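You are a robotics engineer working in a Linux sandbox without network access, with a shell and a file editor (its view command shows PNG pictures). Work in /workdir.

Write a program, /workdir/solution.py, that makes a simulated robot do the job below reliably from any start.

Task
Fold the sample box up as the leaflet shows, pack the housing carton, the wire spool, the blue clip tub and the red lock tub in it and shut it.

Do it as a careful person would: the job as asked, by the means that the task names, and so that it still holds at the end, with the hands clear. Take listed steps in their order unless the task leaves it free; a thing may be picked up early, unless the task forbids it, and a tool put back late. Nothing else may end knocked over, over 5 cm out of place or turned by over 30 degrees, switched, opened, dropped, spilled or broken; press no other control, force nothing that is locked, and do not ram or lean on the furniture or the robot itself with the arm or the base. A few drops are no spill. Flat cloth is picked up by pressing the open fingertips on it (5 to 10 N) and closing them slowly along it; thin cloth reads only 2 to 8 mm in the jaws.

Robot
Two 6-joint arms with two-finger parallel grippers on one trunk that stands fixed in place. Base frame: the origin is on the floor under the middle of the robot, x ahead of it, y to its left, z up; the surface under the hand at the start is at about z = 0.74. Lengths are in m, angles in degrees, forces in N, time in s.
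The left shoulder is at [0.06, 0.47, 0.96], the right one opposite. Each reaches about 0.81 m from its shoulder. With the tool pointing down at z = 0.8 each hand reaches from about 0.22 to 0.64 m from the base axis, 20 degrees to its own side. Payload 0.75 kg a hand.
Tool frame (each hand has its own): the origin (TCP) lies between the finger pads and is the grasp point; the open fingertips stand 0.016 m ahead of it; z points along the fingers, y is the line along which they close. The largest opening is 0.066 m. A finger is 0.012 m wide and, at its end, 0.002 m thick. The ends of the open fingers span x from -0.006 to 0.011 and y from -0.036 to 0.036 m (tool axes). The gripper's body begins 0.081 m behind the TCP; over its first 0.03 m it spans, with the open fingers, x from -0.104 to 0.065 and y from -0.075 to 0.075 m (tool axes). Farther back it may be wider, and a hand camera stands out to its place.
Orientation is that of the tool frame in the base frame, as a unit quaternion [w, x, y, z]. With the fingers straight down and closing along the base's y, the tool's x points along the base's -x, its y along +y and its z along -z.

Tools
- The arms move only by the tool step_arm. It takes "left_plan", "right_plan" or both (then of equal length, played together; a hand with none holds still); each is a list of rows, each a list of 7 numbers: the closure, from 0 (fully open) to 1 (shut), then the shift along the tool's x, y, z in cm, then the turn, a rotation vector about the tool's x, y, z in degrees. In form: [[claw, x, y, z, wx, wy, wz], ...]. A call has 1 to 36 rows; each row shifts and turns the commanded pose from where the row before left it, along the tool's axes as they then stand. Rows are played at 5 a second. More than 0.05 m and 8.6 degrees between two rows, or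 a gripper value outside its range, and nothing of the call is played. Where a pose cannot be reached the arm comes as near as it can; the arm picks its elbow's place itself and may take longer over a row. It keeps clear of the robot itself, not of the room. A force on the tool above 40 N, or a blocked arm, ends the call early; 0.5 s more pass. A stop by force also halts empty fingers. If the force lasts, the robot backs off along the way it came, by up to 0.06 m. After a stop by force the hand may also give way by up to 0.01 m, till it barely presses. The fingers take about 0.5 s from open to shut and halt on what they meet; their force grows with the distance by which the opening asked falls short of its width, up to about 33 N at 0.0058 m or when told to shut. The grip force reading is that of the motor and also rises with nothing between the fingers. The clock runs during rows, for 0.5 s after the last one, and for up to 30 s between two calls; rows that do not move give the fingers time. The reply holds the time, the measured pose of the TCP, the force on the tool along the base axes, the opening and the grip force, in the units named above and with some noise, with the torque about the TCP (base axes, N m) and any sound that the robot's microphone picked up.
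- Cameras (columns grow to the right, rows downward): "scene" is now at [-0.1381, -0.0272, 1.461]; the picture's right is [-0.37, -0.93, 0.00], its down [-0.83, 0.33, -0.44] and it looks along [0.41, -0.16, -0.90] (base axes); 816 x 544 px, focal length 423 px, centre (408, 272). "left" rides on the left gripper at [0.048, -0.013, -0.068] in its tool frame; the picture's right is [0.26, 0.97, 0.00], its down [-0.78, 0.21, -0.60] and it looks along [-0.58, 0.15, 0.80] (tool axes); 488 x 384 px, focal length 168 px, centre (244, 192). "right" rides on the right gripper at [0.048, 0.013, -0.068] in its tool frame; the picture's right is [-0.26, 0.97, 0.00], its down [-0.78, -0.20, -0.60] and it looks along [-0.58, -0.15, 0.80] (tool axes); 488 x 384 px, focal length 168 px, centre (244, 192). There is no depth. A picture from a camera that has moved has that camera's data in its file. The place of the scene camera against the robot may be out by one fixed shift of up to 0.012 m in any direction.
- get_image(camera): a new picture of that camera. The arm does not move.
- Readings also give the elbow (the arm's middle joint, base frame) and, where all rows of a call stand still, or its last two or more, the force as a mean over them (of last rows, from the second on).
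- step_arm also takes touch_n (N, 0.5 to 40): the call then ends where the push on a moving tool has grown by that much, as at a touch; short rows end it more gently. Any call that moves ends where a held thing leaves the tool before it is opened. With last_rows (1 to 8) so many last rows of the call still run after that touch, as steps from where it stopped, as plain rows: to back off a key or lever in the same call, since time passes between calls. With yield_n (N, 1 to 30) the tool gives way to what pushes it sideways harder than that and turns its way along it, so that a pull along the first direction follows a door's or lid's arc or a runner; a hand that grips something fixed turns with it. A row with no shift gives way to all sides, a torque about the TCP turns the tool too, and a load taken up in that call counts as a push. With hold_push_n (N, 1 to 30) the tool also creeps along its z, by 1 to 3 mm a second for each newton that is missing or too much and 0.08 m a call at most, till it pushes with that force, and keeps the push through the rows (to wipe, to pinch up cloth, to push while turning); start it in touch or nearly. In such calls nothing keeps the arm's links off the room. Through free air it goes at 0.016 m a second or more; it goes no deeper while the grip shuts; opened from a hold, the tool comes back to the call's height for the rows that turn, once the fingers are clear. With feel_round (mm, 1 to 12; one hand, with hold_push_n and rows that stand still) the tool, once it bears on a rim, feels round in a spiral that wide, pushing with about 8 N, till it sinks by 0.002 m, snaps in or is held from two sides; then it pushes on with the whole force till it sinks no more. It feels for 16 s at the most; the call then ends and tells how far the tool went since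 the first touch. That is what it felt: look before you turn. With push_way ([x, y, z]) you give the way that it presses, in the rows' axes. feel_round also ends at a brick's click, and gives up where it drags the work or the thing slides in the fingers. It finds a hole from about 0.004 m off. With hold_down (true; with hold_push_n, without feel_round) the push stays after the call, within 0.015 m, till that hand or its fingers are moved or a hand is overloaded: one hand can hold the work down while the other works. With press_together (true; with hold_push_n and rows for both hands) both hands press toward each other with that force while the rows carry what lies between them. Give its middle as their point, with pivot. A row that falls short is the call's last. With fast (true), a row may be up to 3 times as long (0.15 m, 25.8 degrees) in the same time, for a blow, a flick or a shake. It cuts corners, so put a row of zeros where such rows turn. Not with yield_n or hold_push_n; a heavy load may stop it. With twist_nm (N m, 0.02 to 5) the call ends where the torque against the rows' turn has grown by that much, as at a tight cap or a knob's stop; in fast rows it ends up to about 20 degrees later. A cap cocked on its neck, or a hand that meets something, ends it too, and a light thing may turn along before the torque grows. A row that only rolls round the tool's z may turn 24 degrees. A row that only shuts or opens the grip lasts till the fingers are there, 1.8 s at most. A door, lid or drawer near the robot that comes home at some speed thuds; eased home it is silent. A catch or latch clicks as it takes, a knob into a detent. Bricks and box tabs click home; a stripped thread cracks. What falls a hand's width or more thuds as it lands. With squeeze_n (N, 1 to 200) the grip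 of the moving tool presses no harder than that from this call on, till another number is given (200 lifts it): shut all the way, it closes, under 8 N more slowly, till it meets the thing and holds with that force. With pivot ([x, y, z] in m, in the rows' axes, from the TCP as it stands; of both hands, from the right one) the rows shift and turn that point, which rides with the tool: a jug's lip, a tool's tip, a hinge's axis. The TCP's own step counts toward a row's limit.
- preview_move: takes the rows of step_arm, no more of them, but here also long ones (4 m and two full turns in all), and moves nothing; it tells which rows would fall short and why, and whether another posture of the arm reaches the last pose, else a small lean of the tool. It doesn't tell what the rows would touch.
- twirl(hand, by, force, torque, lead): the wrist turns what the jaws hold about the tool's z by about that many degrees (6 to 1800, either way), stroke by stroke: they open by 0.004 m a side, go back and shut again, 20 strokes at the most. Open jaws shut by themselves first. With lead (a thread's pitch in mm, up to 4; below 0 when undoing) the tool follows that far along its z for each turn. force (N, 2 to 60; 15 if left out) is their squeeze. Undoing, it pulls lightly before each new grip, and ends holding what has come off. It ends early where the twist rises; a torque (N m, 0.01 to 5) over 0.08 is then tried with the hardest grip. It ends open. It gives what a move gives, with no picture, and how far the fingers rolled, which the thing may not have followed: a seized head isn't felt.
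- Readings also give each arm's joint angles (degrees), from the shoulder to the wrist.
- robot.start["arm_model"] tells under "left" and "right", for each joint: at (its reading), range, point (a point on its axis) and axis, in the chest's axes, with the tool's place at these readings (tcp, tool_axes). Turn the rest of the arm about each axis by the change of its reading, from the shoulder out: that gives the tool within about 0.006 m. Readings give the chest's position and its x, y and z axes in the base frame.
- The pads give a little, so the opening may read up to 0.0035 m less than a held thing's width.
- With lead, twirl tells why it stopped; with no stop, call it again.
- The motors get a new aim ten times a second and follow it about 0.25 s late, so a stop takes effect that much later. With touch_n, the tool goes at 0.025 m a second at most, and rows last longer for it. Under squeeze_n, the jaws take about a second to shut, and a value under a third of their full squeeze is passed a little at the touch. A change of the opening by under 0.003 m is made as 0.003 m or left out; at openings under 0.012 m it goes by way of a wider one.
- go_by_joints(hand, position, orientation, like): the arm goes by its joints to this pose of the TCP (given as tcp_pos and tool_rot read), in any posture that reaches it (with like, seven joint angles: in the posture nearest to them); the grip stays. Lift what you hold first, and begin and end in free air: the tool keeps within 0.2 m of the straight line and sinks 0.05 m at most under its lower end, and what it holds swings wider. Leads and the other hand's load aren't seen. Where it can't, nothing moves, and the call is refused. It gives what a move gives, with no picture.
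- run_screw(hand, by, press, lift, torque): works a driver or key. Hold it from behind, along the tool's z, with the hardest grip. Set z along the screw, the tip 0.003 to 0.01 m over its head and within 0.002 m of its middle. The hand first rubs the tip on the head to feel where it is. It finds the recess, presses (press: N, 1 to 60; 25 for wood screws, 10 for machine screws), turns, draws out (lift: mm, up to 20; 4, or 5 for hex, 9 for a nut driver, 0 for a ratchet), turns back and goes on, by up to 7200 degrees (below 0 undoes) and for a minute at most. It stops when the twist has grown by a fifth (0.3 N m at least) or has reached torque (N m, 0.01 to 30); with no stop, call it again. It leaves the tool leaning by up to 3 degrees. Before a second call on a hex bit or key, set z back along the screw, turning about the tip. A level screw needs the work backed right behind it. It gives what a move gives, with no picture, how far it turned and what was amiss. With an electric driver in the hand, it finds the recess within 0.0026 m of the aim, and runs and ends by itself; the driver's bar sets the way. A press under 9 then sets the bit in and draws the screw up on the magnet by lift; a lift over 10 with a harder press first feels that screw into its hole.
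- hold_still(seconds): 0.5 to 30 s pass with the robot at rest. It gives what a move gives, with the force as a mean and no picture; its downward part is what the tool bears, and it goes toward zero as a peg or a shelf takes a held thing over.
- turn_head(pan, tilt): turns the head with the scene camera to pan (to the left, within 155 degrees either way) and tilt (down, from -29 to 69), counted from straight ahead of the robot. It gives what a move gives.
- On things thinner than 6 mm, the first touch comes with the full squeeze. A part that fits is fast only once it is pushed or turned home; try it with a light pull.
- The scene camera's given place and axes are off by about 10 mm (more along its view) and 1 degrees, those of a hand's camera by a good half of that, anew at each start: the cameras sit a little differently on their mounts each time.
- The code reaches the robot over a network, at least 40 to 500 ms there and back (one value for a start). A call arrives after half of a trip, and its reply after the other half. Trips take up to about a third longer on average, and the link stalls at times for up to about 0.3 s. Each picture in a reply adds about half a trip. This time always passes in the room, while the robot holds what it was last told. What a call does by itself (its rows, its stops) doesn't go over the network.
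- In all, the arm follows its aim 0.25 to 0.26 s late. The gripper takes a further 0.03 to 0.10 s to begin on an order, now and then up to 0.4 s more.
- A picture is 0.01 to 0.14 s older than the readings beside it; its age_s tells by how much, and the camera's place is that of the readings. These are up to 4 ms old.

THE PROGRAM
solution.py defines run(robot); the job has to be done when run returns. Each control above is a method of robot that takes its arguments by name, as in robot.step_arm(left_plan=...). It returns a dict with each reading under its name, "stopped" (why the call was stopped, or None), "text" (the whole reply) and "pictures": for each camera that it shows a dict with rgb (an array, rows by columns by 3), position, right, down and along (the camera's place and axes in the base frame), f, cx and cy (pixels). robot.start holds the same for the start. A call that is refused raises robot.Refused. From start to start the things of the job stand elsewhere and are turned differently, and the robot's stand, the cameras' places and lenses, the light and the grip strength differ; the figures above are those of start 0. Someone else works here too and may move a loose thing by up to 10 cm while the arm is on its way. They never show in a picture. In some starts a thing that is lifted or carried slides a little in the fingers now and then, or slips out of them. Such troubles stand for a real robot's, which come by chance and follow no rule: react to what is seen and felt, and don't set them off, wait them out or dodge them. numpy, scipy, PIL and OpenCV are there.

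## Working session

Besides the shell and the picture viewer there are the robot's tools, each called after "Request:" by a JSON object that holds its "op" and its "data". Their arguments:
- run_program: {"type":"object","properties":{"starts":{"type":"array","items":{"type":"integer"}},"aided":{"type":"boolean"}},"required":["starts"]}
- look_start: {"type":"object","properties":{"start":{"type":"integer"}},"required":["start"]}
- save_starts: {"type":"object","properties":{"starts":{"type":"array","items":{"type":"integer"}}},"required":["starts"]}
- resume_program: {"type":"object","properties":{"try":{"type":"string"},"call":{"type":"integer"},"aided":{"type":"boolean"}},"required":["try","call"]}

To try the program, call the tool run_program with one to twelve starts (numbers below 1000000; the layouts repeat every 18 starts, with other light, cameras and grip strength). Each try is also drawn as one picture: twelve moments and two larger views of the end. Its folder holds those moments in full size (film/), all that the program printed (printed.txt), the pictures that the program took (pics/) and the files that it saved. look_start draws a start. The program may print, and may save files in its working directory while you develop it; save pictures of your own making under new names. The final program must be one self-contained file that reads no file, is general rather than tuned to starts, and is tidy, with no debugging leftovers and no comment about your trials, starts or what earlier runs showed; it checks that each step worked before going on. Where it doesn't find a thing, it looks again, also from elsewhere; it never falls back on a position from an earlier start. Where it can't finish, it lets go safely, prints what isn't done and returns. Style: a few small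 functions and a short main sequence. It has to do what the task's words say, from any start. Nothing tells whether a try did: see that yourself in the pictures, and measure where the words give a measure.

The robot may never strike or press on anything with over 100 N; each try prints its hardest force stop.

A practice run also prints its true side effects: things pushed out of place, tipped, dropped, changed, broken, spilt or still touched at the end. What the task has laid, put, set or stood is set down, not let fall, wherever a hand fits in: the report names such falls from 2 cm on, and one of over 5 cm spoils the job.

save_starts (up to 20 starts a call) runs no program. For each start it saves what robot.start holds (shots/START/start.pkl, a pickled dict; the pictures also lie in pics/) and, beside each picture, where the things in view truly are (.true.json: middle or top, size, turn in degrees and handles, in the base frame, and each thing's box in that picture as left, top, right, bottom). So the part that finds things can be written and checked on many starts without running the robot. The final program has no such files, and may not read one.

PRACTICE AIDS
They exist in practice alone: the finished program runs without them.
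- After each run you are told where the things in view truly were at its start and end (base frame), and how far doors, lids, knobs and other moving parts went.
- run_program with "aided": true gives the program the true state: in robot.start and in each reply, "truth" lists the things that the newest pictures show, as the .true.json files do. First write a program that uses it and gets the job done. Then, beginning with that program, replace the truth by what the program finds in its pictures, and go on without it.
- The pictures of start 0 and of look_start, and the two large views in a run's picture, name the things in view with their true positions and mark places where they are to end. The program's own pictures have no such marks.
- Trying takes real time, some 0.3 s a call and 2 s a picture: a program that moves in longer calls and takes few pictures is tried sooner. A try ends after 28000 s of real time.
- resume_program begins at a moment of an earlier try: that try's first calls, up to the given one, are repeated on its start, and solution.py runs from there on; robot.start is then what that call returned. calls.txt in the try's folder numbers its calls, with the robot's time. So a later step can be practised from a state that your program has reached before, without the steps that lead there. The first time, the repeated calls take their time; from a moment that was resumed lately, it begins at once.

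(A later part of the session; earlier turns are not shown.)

```bash
cd /workdir && wc -l src/*.py && cat src/g_fold.py
```

```text
   107 src/a_base.py
   227 src/b_arm.py
   155 src/c_box.py
   112 src/d2_find.py
   197 src/d_see.py
    90 src/dev.py
   199 src/e_look.py
   190 src/f_pack.py
   548 src/g_fold.py
    98 src/h_main.py
  1833 src/lib.py
  3756 total


# ---------------------------------------------------------------- folding

SIDES = ["near side", "far side"]
FRONT_EARS = ["far front ear", "near front ear"]
BACK_EARS = ["near back ear", "far back ear"]
WINGS = ["far wing", "near wing"]
LID_PARTS = WINGS + ["flap"]


def pinching(panel, reach, along=0.0, camera=1, slant=0.0):
    """The hand taking a panel by its faces, its fingertips `reach` from the hinge."""
    return panel @ shift(reach, along) @ turn(Z, slant) @ turn(Y, 90) @ tip(camera)


def length_of(name):
    return max(x for x, _ in PANELS[name][3])


def sprung(angle):
    """Where a crease comes to rest after a fold to this angle."""
    return max(0.0, 0.56 * (angle - 9))


def between(start, end, count):
    return np.linspace(start, end, count + 1)[1:]


class Folder(Packer):
    """Makes the folds."""

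    def expect(self, names, angle):
        self.box = self.box.bent(**dict.fromkeys(names, angle))

    def stays_folded(self, name, least):
        if self.box.angles[name] < least:
            self.creased.discard(name)
            raise Trouble(f"the {name} does not stay folded")

    def holds(self, arm, layers=1):
        need(CARD * layers - 2.3 < arm.opening < 1.5 + 3.6 * layers,
             f"the {arm.name} hand lost the card")

    def grasp(self, arm, grip, layers=1):
        """Pinch a standing panel; grip gives the hand's pose for the box as last seen."""
        self.jump(arm, grip() @ shift(z=-75))
        self.move(arm, Step(grip() @ shift(z=-60), 40))
        self.glance(arm, slid=4)
        self.move(arm, Step(grip() @ shift(z=-30)), Step(grip(), pace=10), Step(gap=0, rows=4),
                  Step(rows=2))
        self.holds(arm, layers)

    def roll(self, arm, held, start, most, end, rows=25, push=None):
        """Roll a pinched panel over, keep it there so that the crease sets, and bring it back."""
        self.move(arm, *[Step(held(angle), push=push) for angle in sweep(start, most)],
                  Step(rows=rows))
        self.move(arm, *[Step(held(angle)) for angle in sweep(most, end)], Step(push=0))
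        self.holds(arm)

    def hold_side(self, arm, name, along):
        def held(camera):
            return pinching(self.box.frame(name, 88), 24, along, camera)

        camera = arm.easiest({c: [held(c)] for c in (1, -1)})
        self.grasp(arm, lambda: held(camera))

    def carry(self, arm, goal):
        """Move the box that the hand holds."""
        end = goal @ inv(levelled(self.box.pose)) @ arm.aim
        self.move(arm, Step(shift(z=2) @ end, pace=12), Step(end))
        self.box = Box(goal, self.box.angles)

    def slide(self, goal):
        """Press the open fingertips on the blank and drag it."""
        arm = self.right
        spots = [shift(0, y, CARD / 2) @ turn(Z, 90) @ tip() for y in (-45, -200)]
        spot = next((spot for spot in spots if arm.margin(
            [shift(z=90) @ self.box.pose @ spot, self.box.pose @ spot, goal @ spot]) > 7), None)
        need(spot is not None, "the box is out of reach")
        self.jump(arm, shift(z=90) @ self.box.pose @ spot)
        self.move(arm, Step(shift(z=70) @ self.box.pose @ spot, OPEN))
        self.see(arm)
        self.move(arm, Step(self.box.pose @ spot, pace=12), Step(push=9, rows=3),
                  Step(goal @ spot, pace=10), Step(rows=2), Step(push=0, rows=2),
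                  Step(shift(z=90) @ goal @ spot))
        self.box = Box(goal, self.box.angles)

    def bring(self, goal):
        """Get the box to where the next folds are made; the flat blank can't be turned."""
        walls = [name for name in SIDES if self.box.angles[name] > 50]
        for _ in range(4):
            if not walls:
                goal = lying(*goal[:2, 3], rotvec(self.box.pose)[2])
            lid_is_up = self.box.angles["back"] + self.box.angles["lid"] > 60
            if lid_is_up or strides(inv(goal) @ self.box.pose, 20, 8) < 1:
                return
            if walls:
                self.hold_side(self.right, walls[0], 30 if walls[0] == "near side" else -50)
                self.carry(self.right, goal)
                self.release(self.right)
            else:
                self.slide(goal)
            self.take_stock()
        raise Trouble("the box could not be moved")

    # the side walls

    def flip(self, arm, name, along, camera):
        """Pin the crease with one finger, squeeze the panel's edge with the other, roll it up."""
        rest = self.box.angles[name]
        press, most, squeeze, inset, rolls = ((21, 29, 12, 2.5, (3, 10, 18, 30)) if rest < 8 else
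                                              (16, 22, 9, 7, between(-3, min(45, 62 - rest), 3)))
        gap = length_of(name) + inset + 6.5

        def hand(x, z, lean, gap):
            crease = self.box.frame(name, 0) @ shift(x, along, z + CARD / 2)
            return crease @ turn(Y, -lean) @ tip(camera, -gap / 2)

        x, lean = -inset, 0
        with suppress(Trouble):
            self.move(arm, Step(hand(x, 0, -3.2, gap), gap, pace=9),
                      Step(push=press, on=-camera * gap / 5, rows=2))
            self.move(arm, Step(gap=0), Step(rows=2), squeeze_n=squeeze)
            finger = apply(arm.pose, (0, -camera * arm.opening / 2, 16))
            x, _, z = apply(inv(self.box.frame(name, 0)), finger)
            for lean in rolls:
                press = min(press, most - lean / 4)
                self.move(arm, Step(hand(x, z - CARD / 2, lean, arm.opening), push=press,
                                    on=-0.45 * camera * arm.opening, rows=3))
                press = max(10, press + 25 - arm.force)
                if arm.opening < length_of(name) * cos(rest) + inset - 12:
                    break
            self.move(arm, Step(push=10, on=-0.45 * camera * arm.opening),
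                      Step(gap=arm.opening, push=4), Step(rows=1))
        arm.gap, gap = arm.opening, min(OPEN, arm.opening + 16)
        self.move(arm, Step(hand(x, 0, lean, gap - 10) @ shift(z=-5), gap - 10, push=0, rows=2),
                  Step(hand(x, 0, lean, gap) @ shift(z=-14), gap, rows=2),
                  Step(hand(x, 50, 0, gap)))
        self.see(arm, maybe(name, sprung(rest + lean + 3)))

    def take_wall(self, arm, name, along, camera):
        """Stand a slightly raised wall up by closing the jaws on it; returns the grip's reach."""
        angle, length = self.box.angles[name], length_of(name)
        lean = np.clip(43 - angle, 0, 15)
        edge = self.box.frame(name) @ shift(length, along) @ turn(Y, angle + lean)
        depth = min((length * sin(angle) - 1) / cos(lean), (length - 10) * sin(angle + lean), 26)
        gap = depth * cos(angle + lean) / sin(angle + lean) + 16
        around = edge @ shift(6, 0, -depth) @ tip(camera, gap / 2)
        standing = pinching(self.box.frame(name, 90 - lean), length - 1 - depth, along, camera)
        self.move(arm, Step(around @ shift(z=-35), gap), Step(around, pace=8), squeeze_n=200)
        self.move(arm, Step(gap=0), Step(standing, rows=3), Step(push=7, rows=3))
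        self.holds(arm)
        return apply(inv(self.box.pose) @ arm.pose, (3.4, 0, 16))[2] / cos(lean)

    def fold_side(self, name, along, camera, goal):
        """Work a side wall up from the table, fold it over and take the box to the goal by it."""
        if self.box.angles[name] > 58:
            return
        arm, height = self.right, 45 + self.box.angles[name] / 3
        over = self.box.frame(name, 0) @ shift(25, along, height) @ tip(camera)
        self.jump(arm, shift(z=25) @ over)
        self.move(arm, Step(over, OPEN))
        self.see(arm)
        for _ in range(8):
            if self.box.angles[name] < 26:
                self.flip(arm, name, along, camera)
        need(self.box.angles[name] >= 26, f"the {name} would not come up")
        reach = self.take_wall(arm, name, along, camera)
        self.roll(arm, lambda angle: pinching(self.box.frame(name, angle), reach, along, camera),
                  75, 136, 88, 20, 3)
        self.expect([name], 76)
        self.carry(arm, goal)
        self.release(arm)
        self.see(arm, maybe(name, 40))
        self.stays_folded(name, 58)

    def square_side(self, arm, name):
        """Roll a side wall over by its rim and press it on, so that it springs back to square."""
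        along = -60 * np.sign(PANELS[name][1][0])

        def held(angle, camera):
            return pinching(self.box.frame(name, angle), 36, along, camera)

        def pressing(angle):
            place = self.box.frame(name, angle) @ shift(36, along, -CARD / 2)
            return Step(place @ turn(Y, angle - 40) @ tip(camera, 6.5), 13, 3, pace=4)

        camera = arm.easiest({c: [held(86, c), held(130, c)] for c in (1, -1)})
        self.grasp(arm, lambda: held(86, camera))
        self.move(arm, *[Step(held(angle, camera), push=2) for angle in sweep(88, 130)],
                  pressing(130), pressing(144), pressing(157), Step(rows=25))
        self.move(arm, pressing(144), pressing(130), Step(held(130, camera), 0, 2, rows=2),
                  Step(rows=2), *[Step(held(angle, camera)) for angle in sweep(130, 88)],
                  Step(push=0))
        self.holds(arm)
        self.expect([name], 88)
        self.creased.add(name)
        self.release(arm)
        self.move(arm, Step(shift(*-35 * self.box.frame(name, 0)[:3, 0]) @ arm.aim))
        self.see(arm, maybe(name, 70))
        self.stays_folded(name, 75)

    # the ears

    def pin(self, arm, y, lean=0, force=12):
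        """Hold the blank down with the fingertips, the hand leaning to its own side."""
        side = np.sign(arm.shoulder[1])
        down = shift(0, y, CARD / 2) @ turn(X, -lean * side) @ tip(-side)
        self.jump(arm, shift(z=110) @ self.box.pose @ down)
        self.move(arm, Step(shift(z=80) @ self.box.pose @ down, 60))
        self.see(arm)
        self.move(arm, Step(self.box.pose @ down, 0, pace=12), Step(push=force, rows=2))

    def unpin(self, arm):
        self.move(arm, Step(push=0), Step(shift(z=100) @ arm.aim))

    def ear_angle(self, name):
        """Where to reach for an ear; one that has been bent is not sought twice in one place."""
        if name not in self.sought:
            return 0
        angle = max([self.box.angles[name], 80, 0, 40],
                    key=lambda guess: np.abs(np.subtract(self.sought[name], guess)).min(initial=25))
        self.sought[name].append(angle)
        return angle

    def fold_ear(self, arm, name):
        """Pinch an ear from above and roll it well past its place."""
        side, up = PANELS[name][0], np.sign(PANELS[name][3][0][1])
        reach, most, rest = (40, 160, 90) if name in BACK_EARS else (33, 146, 84)

        def held(angle, camera):
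            panel = self.box.bent(**{side: 87}).frame(name, angle)
            return pinching(panel, reach, 24 * up, camera, 90 * up)

        start = self.ear_angle(name)
        self.expect([name], start)
        camera = arm.easiest({c: [held(a, c) for a in (start, 80, most)] for c in (1, -1)})
        self.grasp(arm, lambda: held(start, camera))
        self.sought[name] = []
        self.roll(arm, lambda angle: held(angle, camera), start, most, rest)
        self.expect([name], rest)
        self.creased.add(name)
        self.release(arm)
        self.see(arm, maybe(name, 40))
        self.stays_folded(name, 58)

    def fold_pinned(self, arm, names, helper, y):
        """Make the folds that are still to be made while the helper pins the blank."""
        self.pin(helper, y)
        for name in names:
            if name not in self.creased:
                (self.square_side if name in SIDES else self.fold_ear)(arm, name)
        self.unpin(helper)

    # the front wall

    def at_front(self, x, z, lean, gap, along=0):
        """The left hand leaning outward, its inner fingertip placed from the front crease."""
        return self.box.frame("front", 0) @ shift(x, along, z) @ turn(Y, lean) @ tip(1, -gap / 2)

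    def pushing(self, front, top, inner, lean, gap, force, along=0):
        """That fingertip pushing on the inner wall, with the three creases at these angles."""
        wall = self.box.bent(front=front, top=top, inner=inner).frame("inner")
        x, _, z = apply(inv(self.box.frame("front", 0)) @ wall, (26, 0, -3))
        return Step(self.at_front(x, z, lean, gap, along), gap, force * wall[:3, 2], pace=7)

    def lift_front(self):
        """Lift the blank by a side, get a finger under the front wall and bend it up."""
        left, right = self.arms
        self.jump(left, self.at_front(130, 90, 42, 0, 35))
        self.hold_side(right, "near side", 30)
        right.way_back = [right.aim]
        self.move_both({right: [Step(shift(z=60) @ right.aim, pace=8)],
                        left: [Step(self.at_front(125, 10, 42, 0, 35), 0, pace=10)]})
        self.move(left, Step(self.at_front(72, 9, 42, 0, 35), pace=8))
        under = self.pushing(20, 4, 4, 42, 0, 1, 35)
        self.move_both({right: [Step(right.way_back[0], rows=8), Step(push=10, rows=2)],
                        left: [Step(rows=3), under._replace(rows=6)]})
        self.move(left, *[self.pushing(a, 5, 4, 42, 0, a / 30, 35) for a in (32, 45, 60)],
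                  Step(rows=5), Step(self.at_front(105, 35, 42, 0, 35), push=0, pace=12),
                  Step(self.at_front(135, 60, 42, 0)))
        self.release(right)
        self.see(right, maybe("front", 30))
        need(self.box.angles["front"] > 14, "the front wall would not come up")

    def roll_front(self):
        """Push the front wall up and roll the inner wall over the ears."""
        left, right = self.arms
        if self.box.angles["top"] + self.box.angles["inner"] > 40:
            self.move(left, Step(self.at_front(60, 76, 43, OPEN), OPEN),
                      Step(self.at_front(-47, 76, 43, OPEN), pace=8),
                      Step(self.at_front(-40, 53, 33, 50), 50, 2, pace=5))
            return need(left.opening < 54, "the inner wall is caught on the ears")
        self.move(left, Step(self.at_front(115, 20, 40, 0), 0, pace=12),
                  self.pushing(22, 1, 1, 40, 0, 0),
                  *[self.pushing(a, 5, 4, 40, 0, a / 30) for a in (35, 50, 65)])
        self.move(left, *[self.pushing(*way) for way in [
            (80, 6, 5, 40, 30, 3), (90, 12, 8, 40, 38, 3), (90, 30, 12, 40, 38, 4)]])
        for way in [(86, 52, 13, 38, 46, 4), (79, 75, 15, 34, 50, 5), (79, 88, 24, 28, 50, 5)]:
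            self.stroke(left, self.pushing(*way), right)

    def tuck_front(self):
        """Pull the inner wall down into the tray."""
        for *place, gap, down in [(-36.5, 35.5, 25, 42, 5), (-32.5, 25, 12, 36, 7),
                                  (-26.5, 13, 0, 30, 7), (-15.5, 12, 0, 17, 2)]:
            self.stroke(self.left, Step(self.at_front(*place, gap), gap, down, pace=5), self.right)

    def straddle_front(self):
        """Lower the open fingers over a double wall that stands but is not locked."""
        self.move(self.left, Step(self.at_front(-23, 80, 0, 40), 40),
                  Step(self.at_front(-23, 12, 0, 40), pace=8))

    def pinch_front(self):
        """Pinch the inner wall to the front wall."""
        self.move(self.left, Step(self.at_front(-7.5, 9, 0, 8), 0, 0, rows=4), Step(rows=3))
        need(2 * CARD < self.left.opening < 14, "the inner wall did not come down")

    def seat_tabs(self):
        """Wipe one finger down the inner wall, so that its tabs drop into their slots."""
        left, right = self.arms
        outward, left.gap = self.box.pose[:3, 1], left.opening
        with suppress(Trouble):
            self.move(left, Step(self.at_front(-8, 10, 0, 22), 22, 4 * outward, rows=3),
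                      Step(self.at_front(-9, 29, 0, 22), push=0, pace=6))
            for x, z, force in [(-8, 25, 4), (-8, 21, 8), (-8, 18, 11), (-8, 15, 7), (-8, 13, 2),
                                (-15, 14, 0)]:
                if self.clicks < 2:
                    wipe = Step(self.at_front(x, z, 0, 22), push=force * (outward - Z), rows=4)
                    brace = Step(push=-force * outward - 15 * Z, rows=4)
                    self.move_both({left: [wipe], right: [brace]})
            self.move_both({left: [Step(push=0, rows=2)], right: [Step(push=15, rows=2)]})
        self.release(left, 30)

    def fold_front(self):
        """Fold the double front wall and press its tabs into their slots."""
        left, right = self.arms
        if self.box.angles["front"] < 14:
            self.lift_front()
        stands = self.box.angles["front"] > 80
        if not (stands and self.clicks):
            self.jump(left, self.at_front(135, 80, 42, 0))
            self.pin(right, -36, 22, 15)
            if stands:
                self.straddle_front()
            else:
                self.roll_front()
                self.tuck_front()
            self.pinch_front()
            self.seat_tabs()
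            self.unpin(right)
            self.park(right)
        self.inspect(left, 20, FRONT_RESTS)
        need(self.box.angles["front"] > 80, "the tabs missed their slots")
        top = self.box.pose @ shift(0, 77, 48.5) @ tip()
        self.move(left, Step(shift(z=25) @ top, 0), Step(top, pace=8), Step(push=22, rows=10),
                  Step(rows=3))
        self.move(left, Step(push=0), Step(shift(z=60) @ top, 60))
        need(self.clicks, "the tabs did not click home")
        self.expect(["front", "top", "inner", *SIDES, *FRONT_EARS], 90)

    # the lid

    def see_lid(self):
        self.inspect(self.right, -150, LID_RESTS, *[maybe(name, 0, 45) for name in LID_PARTS])

    def raise_back(self):
        """Tip the tray forward so that the flap can be pinched, and pull the back wall up by it."""
        left, right = self.arms
        level, grip = self.box, left.aim
        edge = level.pose @ shift(0, 83, -CARD / 2)

        def tipped(angle):
            return edge @ turn(X, -angle) @ inv(edge)

        def flap(tilt, back, lid, camera):
            box = Box(tipped(tilt) @ level.pose, level.angles).bent(back=back, lid=lid)
            return pinching(box.frame("flap"), 16, 0, camera)

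        back, lid = level.angles["back"], level.angles["lid"]
        tilt = max(0, 35 - back - lid)
        hanging, raised, upright = (tilt, back - tilt / 6, lid - tilt / 12), (0, 50, 4), (0, 88, 14)
        camera = right.easiest({c: [flap(*way, c) for way in (hanging, raised, upright)]
                                for c in (1, -1)})
        left.way_back = [grip]
        self.move(left, *[Step(tipped(angle) @ grip) for angle in sweep(0, tilt, 4)])
        self.jump(right, flap(*hanging, camera) @ shift(z=-70))
        self.move(right, Step(flap(*hanging, camera) @ shift(z=-30), OPEN),
                  Step(flap(*hanging, camera), pace=10), Step(gap=0, rows=4), Step(rows=2))
        self.holds(right)
        way = between(hanging, raised, 13)
        self.move_both({
            left: [Step(tipped(angle) @ grip) for angle, *_ in way] + [Step(push=12, rows=2)],
            right: [Step(flap(*angles, camera), pace=40) for angles in way]})
        left.way_back = []
        self.move(right, *[Step(flap(*way, camera)) for way in between(raised, upright, 11)],
                  Step(rows=10))
        self.holds(right)
        self.move(right, *[Step(flap(*way, camera)) for way in between(upright, (0, 42, 8), 11)])
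        self.box = self.box.bent(back=36, lid=3)
        self.release(right, 50)
        self.see_lid()
        need(self.box.angles["back"] > 25, "the back wall would not come up")

    def fold_wing(self, name):
        """Pinch a wing from its front end and roll it right over, so that it stays square."""
        arm, up = self.right, np.sign(PANELS[name][3][0][1])

        def held(angle, camera, **angles):
            wing = self.box.bent(**angles).frame(name, angle)
            return pinching(wing, 31, 121 * up, camera, 74 * up)

        start, back = self.box.angles[name], 47 - self.box.angles["lid"]
        camera = arm.easiest({c: [held(start, c), *[held(a, c, back=back) for a in (70, 165, 90)]]
                              for c in (1, -1)})
        self.grasp(arm, lambda: held(start, camera))
        self.roll(arm, lambda angle: held(angle, camera, back=back), start, 165, 95, 40)
        self.move(arm, Step(held(90, camera)))
        self.expect([name], 90)
        self.release(arm, 30)
        self.see_lid()
        need(self.box.angles[name] > 78, f"the {name} does not stay folded")

    def fold_flap(self):
        """Pinch the flap, lay the lid back on the table and roll the flap over."""
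        arm = self.right

        def held(back, lid, flap, camera):
            return pinching(self.box.bent(back=back, lid=lid).frame("flap", flap), 16, 0, camera)

        def resting():
            return [self.box.angles[name] for name in ("back", "lid", "flap")]

        camera = arm.easiest({c: [held(*resting(), c), held(3, 0, 80, c), held(3, 0, 125, c)]
                              for c in (1, -1)})
        self.grasp(arm, lambda: held(*resting(), camera))
        self.move(arm, *[Step(held(*way, camera)) for way in between(resting(), (3, 0, 80), 13)])
        self.roll(arm, lambda angle: held(2, 0, angle, camera), 80, 125, 120, push=3)
        self.move(arm, *[Step(held(*way, camera)) for way in between((3, 0, 120), (28, 4, 72), 11)])
        self.box = self.box.bent(back=14, lid=2, flap=72)
        self.release(arm, 40)
        self.see_lid()
        need(self.box.angles["flap"] > 55, "the flap does not stay folded")

    def swing(self, angle):
        """Turn the tray about the left hand's hold on its front wall."""
        self.move(self.left, Step(push=0))
        self.carry(self.left, levelled(self.box.pose) @ nudge([0, 0, 0, 0, 0, angle], (0, 78, 0)))
        self.move(self.left, Step(push=12, rows=2))

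    def fold_lid(self):
        """Raise the back wall and fold the lid's wings and flap, the left hand holding the tray."""
        left = self.left
        self.inspect(left, 20)
        self.grasp(left, lambda: self.at_front(-3.4, 20, 0, 0), 3)
        if self.box.angles["back"] < 25 and min(self.box.angles[name] for name in WINGS) < 78:
            self.raise_back()
        self.move(left, Step(push=12, rows=2))
        if self.box.angles["far wing"] < 78:
            self.fold_wing("far wing")
        angle = np.clip((320 - apply(self.box.pose, (-82, -250, 0))[0]) / 5.7, 0, 15)
        self.swing(angle)
        self.see_lid()
        if self.box.angles["near wing"] < 78:
            self.fold_wing("near wing")
        if self.box.angles["flap"] < 55:
            self.fold_flap()
        self.swing(-angle)
        self.release(left, 30)

    # shutting

    def poking(self, name, reach, depth, lean, camera=1, **angles):
        """The shut fingers at a panel's outer face, the hand leaning to the box's front."""
        place = apply(self.box.bent(**angles).frame(name), (reach, 0, -depth))
        place[2] = max(place[2], TABLE + 7)
        return pose_of(self.box.pose[:3, :3], place) @ turn(X, -lean) @ turn(Z, 90) @ tip(camera)

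    def behind_lid(self, back, lid, reach, lean, camera):
        """The right hand at the lid's outer face, its fingers' flanks clear of the lid's end."""
        depth = 2.5 + (154.4 - reach) * np.tan(np.radians(max(0, 102 - lean - back - lid)))
        return self.poking("lid", reach, depth, -lean, camera, back=back, lid=lid)

    def guiding(self, lid, flap, reach):
        """The left fingertips at the flap's outer face."""
        return Step(self.poking("flap", reach, 2.5, 45, back=90, lid=lid, flap=flap), 0, 0, pace=8)

    def raise_lid(self):
        """The left hand holds the tray while the right pushes the lid up; returns its way on."""
        left, right = self.arms
        rest, outward = self.box.angles["lid"], self.box.pose[:3, 1]
        way = [(self.box.angles["back"] - 5, rest, 140, 45), (50, rest, 135, 42), (88, 0, 125, 35),
               (90, 20, 100, 30), (90, 44, 55, 22), (90, 68, 55, 20), (90, 79, 55, 20),
               (90, 84, 55, 20), (90, 88, 55, 20)]
        camera = right.easiest({c: [self.behind_lid(*place, c) for place in way] for c in (1, -1)})
        legs = [[Step(self.behind_lid(*place, camera), 0) for place in between(start, end, 7)]
                for start, end in zip(way, way[1:])]
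        anchor, start = self.poking("top", 4, 1.5, 42), self.behind_lid(*way[0], camera)
        aside = shift(*-45 * outward) @ start
        self.jump(left, shift(z=50) @ anchor)
        self.move(left, Step(gap=0), Step(anchor, pace=10),
                  Step(push=-3 * outward - 14 * Z, rows=3))
        self.jump(right, shift(z=90) @ aside)
        self.move(right, Step(aside, 0, pace=12), Step(start, pace=10), *sum(legs[:4], []))
        return legs[4:]

    def push_lid(self):
        """The right hand pushes the lid down while the left guides the flap in."""
        left, right = self.arms
        over, down, tucked, home = self.raise_lid()
        tucked, home = tucked[-1].pose, home[-1].pose
        self.move(left, Step(push=0, rows=2), self.guiding(68, 55, 60))
        self.move(right, *over)
        self.move(left, self.guiding(66, 50, 26),
                  *[self.guiding(65, angle, 26) for angle in sweep(60, 112)])
        self.move_both({
            right: down,
            left: [self.guiding(*place) for place in between((65, 112, 26), (75, 109, 27), 7)]})
        self.move_both({right: [Step(tucked, push=4, rows=4), Step(rows=2)],
                        left: [Step(rows=3), self.guiding(84, 95, 8)._replace(rows=3)]})
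        need(right.pose[2, 3] < right.aim[2, 3] + 4.5, "the flap did not go in")
        self.move(left, self.guiding(79, 30, 50))
        self.move(right, Step(home, rows=4), Step(rows=15), Step(push=0),
                  Step(shift(z=15) @ home, pace=3))
        self.unpin(right)
        self.park(right)

    def is_shut(self, slack):
        return self.box.angles["back"] + self.box.angles["lid"] > 180 - slack

    def shut(self):
        """Shut the lid, press it flush with the front wall and see from behind that it stays so."""
        left, right = self.arms
        self.inspect(left, 20)
        if not self.is_shut(15):
            self.push_lid()
        seam = self.box.pose @ shift(0, 70, 48.5) @ turn(Z, 90) @ tip()
        self.jump(left, shift(z=70) @ seam)
        self.move(left, Step(shift(z=45) @ seam, 14), Step(seam, pace=5), Step(push=8, rows=3),
                  Step(rows=25), Step(push=0), Step(shift(z=15) @ seam, pace=3),
                  Step(shift(z=70) @ seam, 60))
        self.park()
        self.box = self.box.bent(back=88, lid=92, flap=88)
        behind = shift(50, -130, 150) @ turn(Z, -15) @ turn(X, 55) @ tip(-1)
        self.jump(right, self.box.pose @ behind)
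        self.move(right, Step(gap=OPEN, rows=3))
        seen = self.glance(right, maybe("back, lid", (88, 75)))
        need(seen and self.is_shut(6), "the lid does not stay shut")
```

Request:
{"op": "save_starts", "data": {"starts": [2510]}}

```text
shots/2510: start.pkl, pics/000_scene.true.json, pics/000_right.true.json, pics/000_left.true.json
```

```bash
cd /workdir && cat src/h_main.py src/e_look.py; sed -n '370,480p' runs/090_start2510/calls.txt | cut -c1-220
```

```text
# ---------------------------------------------------------------- the job

def stations(start, edge, shoulder):
    """Where the box lies for the far side, the near side and all the rest.

    Each place suits the arms' reach and keeps the creases behind the table's near edge.
    """
    y, farther = np.clip(start[1, 3] + 30, -170, -90), max(0, edge - 263)
    if distance(apply(start, (112, -55, 0)), shoulder) > 540:
        start = lying(max(350, edge + 75), y, rotvec(start)[2])
    sides = {"far side": 70, "near side": 70}
    return [Box(start, sides | {"near side": 0}),
            Box(lying(max(398, edge + 102), y + 10, 0), sides),
            Box(lying(338 + farther, -30 + 0.4 * farther, 0), sides)]


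class Job(Folder):
    """Takes the steps in turn, and again where one did not work."""

    def plan(self):
        """Map the table and choose where the box will lie."""
        self.take_stock()
        picture = self.overview()
        eye = picture.pose[:3, 3]
        things = clearance(shadow(self.box, PLAN, eye)) < 12
        for place in self.places():
            things |= distance(PLAN, place + 12 * unit((place - eye) * (1, 1, 0))) < 54
        bare, low = (bare_table(picture, clearance(things) < 40, blur) for blur in (1, 9))
        edge = PLAN[(bare.sum(1) > 20).argmax(), 0, 0]
        self.table = (bare | things) & (PLAN[..., 0] >= edge)
        self.headroom = clearance(~(low | things | (PLAN[..., 0] < edge + 30)))
        self.stations = stations(self.box.pose, edge, self.right.shoulder)

    def recover(self, doubts):
        """Let go, find the box again and see how far the creases in doubt are folded."""
        self.let_go()
        if doubts:
            fit = self.search(self.overview(), others=doubts[0])
            if fit.support > 0.35:
                self.box = Box(levelled(fit.model.pose), self.box.angles)
            crease = min(doubts[0][0])
            arm = self.left if "front" in crease else self.right
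            self.inspect(arm, -150 if crease == "back" else 20, *doubts * 2)

    def attempt(self, step, station=None, *doubts):
        """Do a step with the box at its station and the way clear, in up to six tries."""
        for tries in range(6):
            try:
                if tries:
                    self.recover(doubts)
                if station is not None:
                    self.take_stock()
                    self.clear_way(self.stations[station:])
                    self.bring(self.stations[station].pose)
                return step()
            except Trouble as trouble:
                print("Trouble:", trouble)
        raise Trouble("too many tries")


def steps(job):
    """The job's steps: what each is for, how it is done, where, and which creases it bends."""
    return [
        ("find the box", lambda: job.calibrate(VIEWS)),
        ("find the parts", job.plan),
        ("fold up the far side", lambda: job.fold_side("far side", -55, -1, job.stations[1].pose),
         0, any_rest("far side")),
        ("fold up the near side", lambda: job.fold_side("near side", 45, 1, job.stations[2].pose),
         1, any_rest("near side")),
        ("measure the box again", lambda: job.calibrate(VIEWS[1:5]), 2),
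        ("square the sides and fold in the back ears",
         lambda: job.fold_pinned(job.right, SIDES + BACK_EARS, job.left, 160),
         2, *map(any_rest, BACK_EARS)),
        ("fold in the front ears", lambda: job.fold_pinned(job.left, FRONT_EARS, job.right, -200),
         2, *map(any_rest, FRONT_EARS)),
        ("fold and lock the front wall", job.fold_front, 2, FRONT_RESTS),
        ("fold the back wall, the wings and the flap", job.fold_lid,
         2, LID_RESTS, *map(any_rest, LID_PARTS)),
        ("pack the parts", job.pack, 2),
        ("shut the lid", job.shut, 2, LID_RESTS, any_rest("flap")),
    ]


def run(robot):
    job = Job(robot, robot.start)
    to_do = steps(job)
    try:
        while to_do:
            job.attempt(*to_do[0][1:])
            to_do.pop(0)
        print("The box is folded, packed and shut.")
    except (Trouble, robot.Refused):
        print("Not done:", "; ".join(step[0] for step in to_do))
    job.let_go()
    with suppress(Trouble):
        job.park()


# ---------------------------------------------------------------- looking about

# Views for calibration: target on the blank, lean away from and across the arm, roll, distance.
VIEWS = [(0, 30, 15, 0, 0, 170), (-60, 60, 25, 20, 100, 120), (50, 70, 5, -25, -110, 120),
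         (-50, -90, 0, -20, 40, 110), (40, 110, 35, 0, -50, 100), (30, -70, 10, 15, 150, 110)]


def pointing(way, camera):
    """Tool axes with the fingers along one direction and the camera towards another."""
    side = unit(np.cross(way, camera))
    return pose_of(np.c_[np.cross(side, way), side, way], 0)


def viewpoint(arm, target, away, across, roll, span):
    """A pose from which the hand's camera sees the target, as far as the arm reaches."""
    out = unit((target - arm.shoulder) * (1, 1, 0))
    way = unit(out * sin(away) + np.cross(Z, out) * sin(across) - Z * cos(away))
    place = target - way * span
    beyond = distance(place - 150 * way, arm.shoulder) - 520
    if beyond > 0:
        place = place - beyond * out + Z * min(beyond / 3, 60)
        way = unit(way + 0.6 * min(beyond / 150, 1) * out)
    return shift(*place) @ pointing(way, -out) @ turn(Z, roll)


def best_fit(picture, boxes, spread, pivot, reach):
    """Fit each box; the first is preferred unless the picture speaks for another."""
    fits = [picture.fit(box, spread, pivot, picture.card_edge, (reach, 16, 10, 6, 4, 3, 2))
            for box in boxes]
    scores = [picture.evidence(fit.model) + 40 * fit.support for fit in fits]
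    scores[0] += 4
    return fits[np.argmax(scores)]


def maybe(creases, *rests):
    """Angles at which a crease, or a chain of them, may have come to rest."""
    return [dict(zip(creases.split(", "), np.atleast_1d(angles))) for angles in rests]


def any_rest(crease):
    return maybe(crease, 0, 12, 25, 42, 60, 80)


FRONT_RESTS = maybe("front, top, inner", (0, 0, 0), (27, 1, 1), (45, 10, 5), (50, 45, 8),
                    (50, 55, 35), (50, 52, 60), (90, 85, 95))
LID_RESTS = maybe("back, lid", (0, 0), (14, 2), (16, 26), (36, 3), (45, 25), (45, 45),
                  (88, 75), (88, 92))


class Looker(Body):
    """Knows where the box and the parts are."""

    def __init__(self, robot, start):
        super().__init__(robot, start)
        self.gains = {name: colour_gains(data) for name, data in start["pictures"].items()}
        self.shots, self.stays, self.fingers, self.brightest = [], [], {}, {}
        self.box, self.parts, self.packed = Box(lying(400, -150, 0)), {}, False
        self.scene_error, self.shunned, self.creased, self.sought = np.eye(4), [], set(), {}

    def picture(self, arm):
        data = self.robot.get_image(camera=arm.name)["pictures"][arm.name]
        arm.joints = arm.refine(arm.joints, camera_pose(data) @ inv(arm.given_mount))
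        return Picture(data, arm.pose @ arm.mount, self.gains[arm.name])

    def overview(self):
        self.park()
        data = self.robot.get_image(camera="scene")["pictures"]["scene"]
        return Picture(data, inv(self.scene_error) @ camera_pose(data), self.gains["scene"])

    def lookouts(self):
        """Pictures of the whole bench, from one place after the other."""
        yield self.overview()
        for arm in self.arms:
            self.jump(arm, viewpoint(arm, np.r_[380, arm.shoulder[1] / 4, TABLE], 0, 0, 0, 260))
            picture = self.picture(arm)
            self.park(arm)
            yield picture

    def spread(self, slid, tilt, unsure=()):
        """How far the box's pose and each crease may differ from what is known of them."""
        return np.r_[slid, slid, 3 * tilt, tilt, tilt, slid / 3,
                     [8 if name in unsure else 2 if self.box.angles[name] > 3 else 0.2
                      for name in HINGES]]

    def search(self, picture, radius=160, turned=32, tilt=0.4, others=()):
        """The box as a picture of the whole bench shows it; others are angles it may have."""
        known = Box(levelled(self.box.pose), self.box.angles)
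        rough = [find_box(picture, known.bent(**other), radius, turned) for other in [{}, *others]]
        fit = best_fit(picture, rough, self.spread(10, tilt), picture.pose[:3, 3], 16)
        self.note_fit(None, picture, fit)
        return fit

    def take_stock(self):
        """Find the box and the loose parts; a part that is hidden stays where it was last seen."""
        found = False
        for picture in self.lookouts():
            if not found:
                fit = self.search(picture)
                found = fit.support > 0.45
                self.box = Box(levelled(fit.model.pose), self.box.angles) if found else self.box
            for name in [] if self.packed else PARTS:
                area = (self.parts[name], 130) if name in self.parts else (BENCH, (240, 480))
                pose = find_part(picture, name, *area)
                if pose is not None:
                    self.parts[name] = pose
            if found and len(self.parts) == len(PARTS):
                return picture
        raise Trouble(f"not to be seen: {', '.join(PARTS.keys() - self.parts) or 'the box'}")

    def look_round(self):
        """Look for the box all over the bench, with the head turned one way after the other."""
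        for pan in 0, -20, 20:
            self.robot.turn_head(pan=pan, tilt=58)
            fit = self.search(self.overview(), 350, 180, 1.2)
            if fit.support > 0.45:
                break
        return fit

    def shot_count(self, arm):
        return sum(shot.arm is arm for shot in self.shots)

    def calibrate(self, views):
        """Look at the lying box from several postures and learn the arms' and cameras' errors."""
        before = self.search(self.overview(), tilt=1.2) if self.stays else self.look_round()
        need(before.support > 0.45, "the box is not to be seen")
        self.box = Box(levelled(before.model.pose), self.box.angles)
        self.stays.append(self.box.pose)
        earlier = list(self.shots)
        for arm in self.right, self.left:
            for x, y, *view in views:
                with suppress(Trouble):
                    self.jump(arm, viewpoint(arm, apply(self.box.pose, (x, y, 0)), *view))
                    self.shoot(arm)
            self.park(arm)
        picture = self.overview()
        after = best_fit(picture, [before.model], self.spread(2, 0.2), picture.pose[:3, 3], 16)
        if after.support < 0.45 or strides(inv(before.model.pose) @ after.model.pose, 3, 1) > 1:
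            self.shots = earlier
            self.adjust()
            raise Trouble("the box moved while it was looked at")
        for arm in self.arms:
            need(self.shot_count(arm) > 2, f"the {arm.name} camera saw too little")
            self.find_fingers(arm)
        self.adjust()
        self.scene_error = self.scene_error @ after.model.pose @ inv(self.box.pose)

    def shoot(self, arm):
        """Add a picture of the box to the calibration."""
        picture, pivot = self.picture(arm), arm.pose[:3, 3]
        brightest = self.brightest.setdefault(arm, picture)
        brightest.rgb = np.maximum(brightest.rgb, picture.rgb)
        known = self.shot_count(arm) > 2
        boxes = [self.box] if known else [self.box, find_box(picture, self.box, 70, 12)]
        spread = np.r_[np.repeat([4, 1.5] if known else [12, 4], 3), self.spread(0, 0)[6:]]
        fit = best_fit(picture, boxes, spread, pivot, 24)
        self.note_fit(arm, picture, fit)
        if fit.support > 0.4:
            self.shots.append(shot_of(arm, picture, fit, pivot, (0.5, 0.17), len(self.stays) - 1))
            self.adjust()

    def find_fingers(self, arm):
        """Place the hand's camera against its open fingers, which stay dark in all its pictures."""
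        if arm not in self.fingers:
            picture, spread = self.brightest[arm], np.repeat([4, 0.7], 3)
            picture.pose = arm.mount
            fit = picture.fit(Fingers(np.eye(4)), spread, 0 * Z, picture.finger_edge)
            self.note_fit(arm, picture, fit)
            self.fingers[arm] = shot_of(arm, picture, fit, 0 * Z, (0.2, 0.1), None)

    def adjust(self):
        self.stays = explain(self.arms, self.shots + list(self.fingers.values()), self.stays)
        self.box = Box(self.stays[-1], self.box.angles)

    def note_fit(self, *a):
        pass

    def glance(self, arm, *doubts, slid=6):
        """Update the box if the hand's picture shows it well; each doubt lists other angles."""
        picture, box = self.picture(arm), self.box
        for others in doubts or [[]]:
            box = Box(levelled(box.pose), box.angles)
            boxes = [box] + [box.bent(**angles) for angles in others]
            spread = self.spread(slid, 0.4, set().union(*others))
            fit = best_fit(picture, boxes, spread, arm.pose[:3, 3], 4 * slid)
            box = fit.model
        self.note_fit(arm, picture, fit)
        if fit.support > 0.35:
            self.box = box
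        return fit.support > 0.35

    def see(self, arm, *doubts):
        need(self.glance(arm, *doubts), "the box is not where it should be")

    def inspect(self, arm, y, *doubts):
        """See the box from well above its near side."""
        self.jump(arm, self.box.pose @ shift(-70, y, 200) @ turn(Z, 90) @ tip())
        self.see(arm, *doubts)
370 831.4 s go_by_joints
371 831.5 s get_image
372 833.8 s go_by_joints
373 836.5 s step_arm
374 838.4 s go_by_joints
375 846.4 s step_arm
376 847.7 s step_arm
377 849.6 s step_arm
378 851.5 s step_arm
379 853.5 s go_by_joints
380 855.2 s go_by_joints
381 855.4 s get_image
382 864.0 s go_by_joints
383 864.2 s get_image
384 868.7 s go_by_joints
385 868.8 s get_image
386 872.4 s go_by_joints
387 872.5 s get_image
388 874.8 s go_by_joints
389 877.5 s step_arm
390 879.4 s go_by_joints
391 887.3 s step_arm
392 888.6 s step_arm
393 890.4 s step_arm
394 892.3 s step_arm
395 894.3 s go_by_joints
396 896.1 s go_by_joints
397 896.2 s get_image
398 904.0 s go_by_joints
399 904.2 s get_image
400 908.5 s go_by_joints
401 908.6 s get_image
402 911.9 s go_by_joints
403 912.8 s step_arm
404 912.9 s get_image
405 916.7 s step_arm
406 918.0 s step_arm
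407 920.8 s step_arm
408 922.9 s go_by_joints
409 923.0 s get_image
410 926.0 s go_by_joints
411 926.2 s get_image
412 928.5 s go_by_joints
413 931.3 s step_arm
414 933.1 s go_by_joints
415 941.0 s step_arm
416 942.5 s step_arm
417 944.3 s step_arm
418 946.3 s step_arm
419 948.3 s go_by_joints
420 950.0 s go_by_joints
421 950.2 s get_image
422 958.1 s go_by_joints
423 958.3 s get_image
424 962.6 s go_by_joints
425 962.7 s get_image
426 966.1 s go_by_joints
427 966.2 s get_image
428 968.6 s go_by_joints
429 971.0 s step_arm
430 972.9 s go_by_joints
431 980.8 s step_arm
432 982.0 s step_arm
433 983.9 s step_arm
434 985.8 s step_arm
435 987.8 s go_by_joints
436 989.5 s go_by_joints
```

View /workdir/runs/090_start2510/film.png

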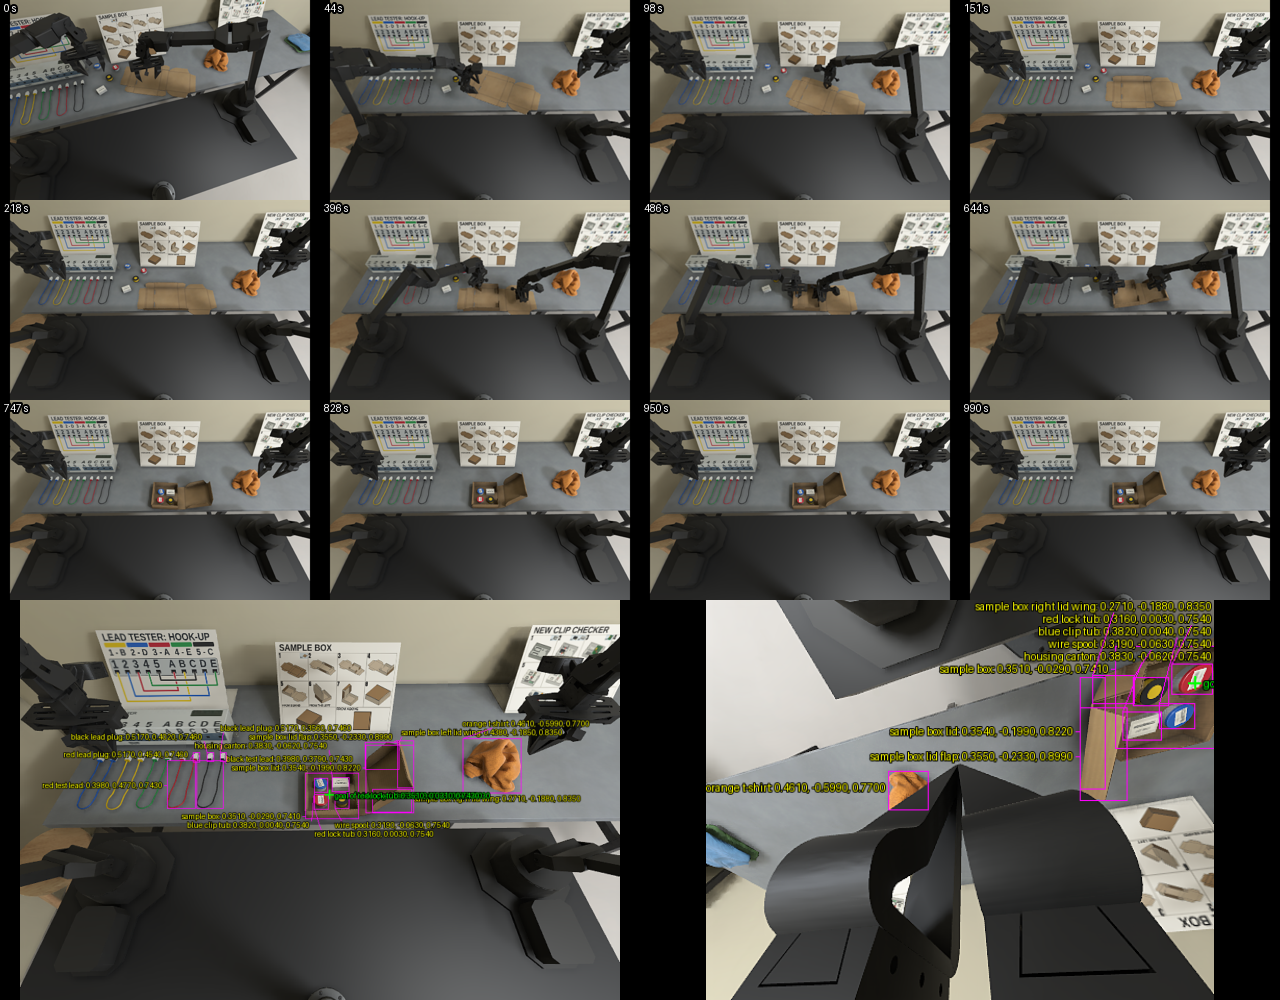

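```bash
cd /workdir && sed -n '345,372p' runs/090_start2510/calls.txt | cut -c1-120; ls runs/090_start2510/pics | grep png | tail -32 | tr '\n' ' '; cat dev/tile.py; cat src/c_box.py
```

```text
345 770.1 s step_arm
346 772.0 s step_arm
347 774.0 s go_by_joints
348 775.7 s go_by_joints
349 775.8 s get_image
350 783.5 s go_by_joints
351 783.6 s get_image
352 787.8 s go_by_joints
353 788.0 s get_image
354 791.2 s go_by_joints
355 791.4 s get_image
356 793.7 s go_by_joints
357 796.4 s step_arm
358 798.2 s go_by_joints
359 806.1 s step_arm
360 807.6 s step_arm
361 809.4 s step_arm
362 811.3 s step_arm
363 813.3 s go_by_joints
364 815.0 s go_by_joints
365 815.2 s get_image
366 823.2 s go_by_joints
367 823.3 s get_image
368 827.8 s go_by_joints
369 827.9 s get_image
370 831.4 s go_by_joints
371 831.5 s get_image
372 833.8 s go_by_joints
345_left.png 351_left.png 354_left.png 361_left.png 364_left.png 370_left.png 373_left.png 380_left.png 382_scene.png 384_left.png 394_scene.png 396_right.png 398_scene.png 400_left.png 410_scene.png 412_right.png 414_scene.png 416_left.png 426_scene.png 428_right.png 430_scene.png 432_left.png 442_scene.png 444_right.png 446_scene.png 449_right.png 454_scene.png 456_left.png 466_scene.png 468_right.png 470_scene.png 472_left.png import sys,cv2,numpy as np,glob
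R=glob.glob(f'/workdir/runs/{sys.argv[1]}*')[0]; sc=float(sys.argv[2]); ims=[]
for n in sys.argv[3:]:
    f=glob.glob(f'{R}/pics/{int(n):03d}_*.png')[0]; im=cv2.imread(f)
    if 'scene' in f: im=im[120:312,280:524]; im=cv2.resize(im,(488,384),interpolation=cv2.INTER_CUBIC)
    im=cv2.resize((255*(im/255.)**.75).astype('u1'),None,fx=sc,fy=sc,interpolation=cv2.INTER_CUBIC); cv2.putText(im,n,(4,16),0,.55,(0,255,255),2); ims.append(im)
c=int(1500//ims[0].shape[1]); ims+=[0*ims[0]]*(-len(ims)%c)
cv2.imwrite('/workdir/v/a.png',np.vstack([np.hstack(ims[i:i+c]) for i in range(0,len(ims),c)]))

# ---------------------------------------------------------------- the box

def both_sides(half):
    return half + [(x, -y) for x, y in reversed(half)]


def mirrored(outline):
    return [(x, -y) for x, y in reversed(outline)]


def ear(length):
    return [(0, 2.9), (length, 2.9), (length, 35.2), (length - 20.4, 45.3), (0, 45.3)]


WING = [(0, 4.4), (16.2, 12.6), (28.7, 28.4), (39.3, 49.1), (39.3, 131.4), (0, 146.7)]
# Each panel: parent, hinge place and heading in the parent, outline. A panel's x runs away
# from its hinge and its z is the normal of its inner face. The base's y points to the front wall.
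PANELS = {
    "base": (None, (0, 0), 0, both_sides([(-86.5, -81.5), (86.5, -81.5)])),
    "far side": ("base", (86.5, 0), 0, both_sides([(0, -78), (47.2, -78)])),
    "near side": ("base", (-86.5, 0), 180, both_sides([(0, -78), (47.2, -78)])),
    "far front ear": ("far side", (0, 78), 90, mirrored(ear(60))),
    "far back ear": ("far side", (0, -78), -90, ear(55.2)),
    "near front ear": ("near side", (0, -78), -90, ear(60)),
    "near back ear": ("near side", (0, 78), 90, mirrored(ear(55.2))),
    "front": ("base", (0, 81.5), 90, both_sides([(0, -87.9), (47, -87.9)])),
    "top": ("front", (47, 0), 0, both_sides([(0, -87.9), (6.8, -87.9)])),
    "inner": ("top", (6.8, 0), 0, both_sides([(0, -82.8), (44.8, -82.8)])),
    "back": ("base", (0, -81.5), -90, both_sides([(0, -86.6), (47.1, -86.6)])),
    "lid": ("back", (47.1, 0), 0, both_sides([(0, -82), (152.9, -82)])),
    "flap": ("lid", (152.9, 0), 0, both_sides([(0, -77.8), (39.2, -65.8)])),
    "far wing": ("lid", (0, 82), 90, mirrored(WING)),
    "near wing": ("lid", (0, -82), -90, WING),
}
HINGES = list(PANELS)[1:]
SLOT = [(29.6, 72.6), (29.6, 76.4), (65.3, 76.4), (65.3, 72.6)]
CUTS = {
    "base": [SLOT, [(-x, y) for x, y in reversed(SLOT)]],
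    "inner": [both_sides([(0, -82.8), (44.8, -82.8), (44.8, -64.3), (47.8, -64.3),
                          (47.8, -30.7), (44.8, -30.7)])],
}
Edges = namedtuple("Edges", "points outward along motion free")


def lying(x, y, yaw):
    return shift(x, y, TABLE + CARD / 2) @ turn(Z, yaw)


def levelled(pose):
    return lying(*pose[:2, 3], rotvec(pose)[2])


class Box:
    """Where the blank lies and how far each crease is folded."""

    def __init__(self, pose, angles=None):
        self.pose, self.angles = pose, dict.fromkeys(HINGES, 0.0) | (angles or {})

    def bent(self, **angles):
        return Box(self.pose, self.angles | angles)

    def frame(self, name, angle=None):
        parent, place, heading, _ = PANELS[name]
        if parent is None:
            return self.pose
        angle = self.angles[name] if angle is None else angle
        return self.frame(parent) @ shift(*place) @ turn(Z, heading) @ turn(Y, -angle)

    def frames(self):
        return np.array([self.frame(name) for name in PANELS])

    def nudged(self, change, pivot):
        angles = {name: self.angles[name] + step for name, step in zip(HINGES, change[6:])}
        return Box(nudge(change, pivot) @ self.pose, angles)

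    def covers(self, eye, points):
        """For each panel and point: whether the panel lies between the eye and the point."""
        covered = []
        for frame, (*_, outline) in zip(self.frames(), PANELS.values()):
            start, ends = apply(inv(frame), eye), apply(inv(frame), points)
            share = (start[2] - np.sign(start[2]) * CARD / 2) / (start[2] - ends[:, 2] + 1e-9)
            hits = start + share[:, None] * (ends - start)
            ahead = (1 - share) * np.linalg.norm(ends - start, axis=1)
            covered.append((share > 0) & (ahead > 1) & inside(outline, hits))
        return np.array(covered)

    def rims(self):
        """Points on the cut edges and creases."""
        points, _, owner, _ = BORDERS
        frames = self.frames()[owner]
        return np.einsum("nij,nj->ni", frames[:, :3, :3], points) + frames[:, :3, 3]

    def standing(self):
        points = self.rims()
        return points[points[:, 2] > TABLE + 15]

    def edges(self, eye):
        """The cut edges that can be seen from the eye, and the creases that form the outline."""
        _, outward, owner, crease = BORDERS
        frames, points = self.frames(), self.rims()
        rot = frames[owner, :3, :3]
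        outward = np.einsum("nij,nj->ni", rot, outward)
        normal, ray = rot[:, :, 2], unit(points - eye)
        along, facing = np.cross(normal, outward), (ray * normal).sum(1, keepdims=True)
        aside = unit(np.cross(ray, along)) * np.sign(-facing)
        points = points + CARD / 2 * np.where(crease, aside, -np.sign(facing) * normal)
        free = ~self.covers(eye, eye + 9 * (points + CARD * aside - eye)).any(0)
        distinct = np.where(crease[:, 0], free, np.abs(facing[:, 0]) > 0.1)
        seen = distinct & ~self.covers(eye, points).any(0)
        motion = np.cross(points[:, None] - frames[1:, :3, 3], frames[1:, :3, 1])
        motion *= np.radians(1) * CARRIED[owner][:, :, None]
        return Edges(*(v[seen] for v in (points, aside, along, motion, free)))


def inside(outline, points):
    corners = np.array(outline, float)
    sides, rays = np.roll(corners, -1, 0) - corners, points[:, None, :2] - corners
    return (sides[:, 0] * rays[..., 1] > sides[:, 1] * rays[..., 0]).all(1)


def lineage(name):
    return [name] + lineage(PANELS[name][0]) if name else []


def dots(line, spacing):
    """Points along a line of corners, and the line's direction at each."""
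    line = np.array(line, float)
    points, along = [], []
    for a, b in zip(line, line[1:]):
        count = max(1, int(np.linalg.norm(b - a) / spacing))
        points += list(np.linspace(a, b, count + 2)[1:-1])
        along += [unit(b - a)] * count
    return np.array(points), np.array(along)


def borders():
    """Points round the panels: place, outward direction, panel number, and whether on a crease."""
    flat, found = Box(np.eye(4)).frames(), []
    outlines = [outline for *_, outline in PANELS.values()]
    for number, name in enumerate(PANELS):
        for line in CUTS.get(name, [outlines[number]]):
            points, along = dots([(x, y, 0) for x, y in line + line[:1]], 4)
            outward = np.cross(along, Z)
            beyond = apply(flat[number], points + outward / 2)
            joined = np.any([inside(outline, apply(inv(frame), beyond)) for frame, outline
                             in zip(flat, outlines)], 0) & (name != "base")
            keep = ~joined | (points[:, 0] == 0)
            found.append([v[keep] for v in (points, outward, np.full(len(keep), number),
                                            joined[:, None])])
    return [np.concatenate(part) for part in zip(*found)]


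BORDERS = borders()
CARRIED = np.array([[hinge in lineage(name) for hinge in HINGES] for name in PANELS])
```

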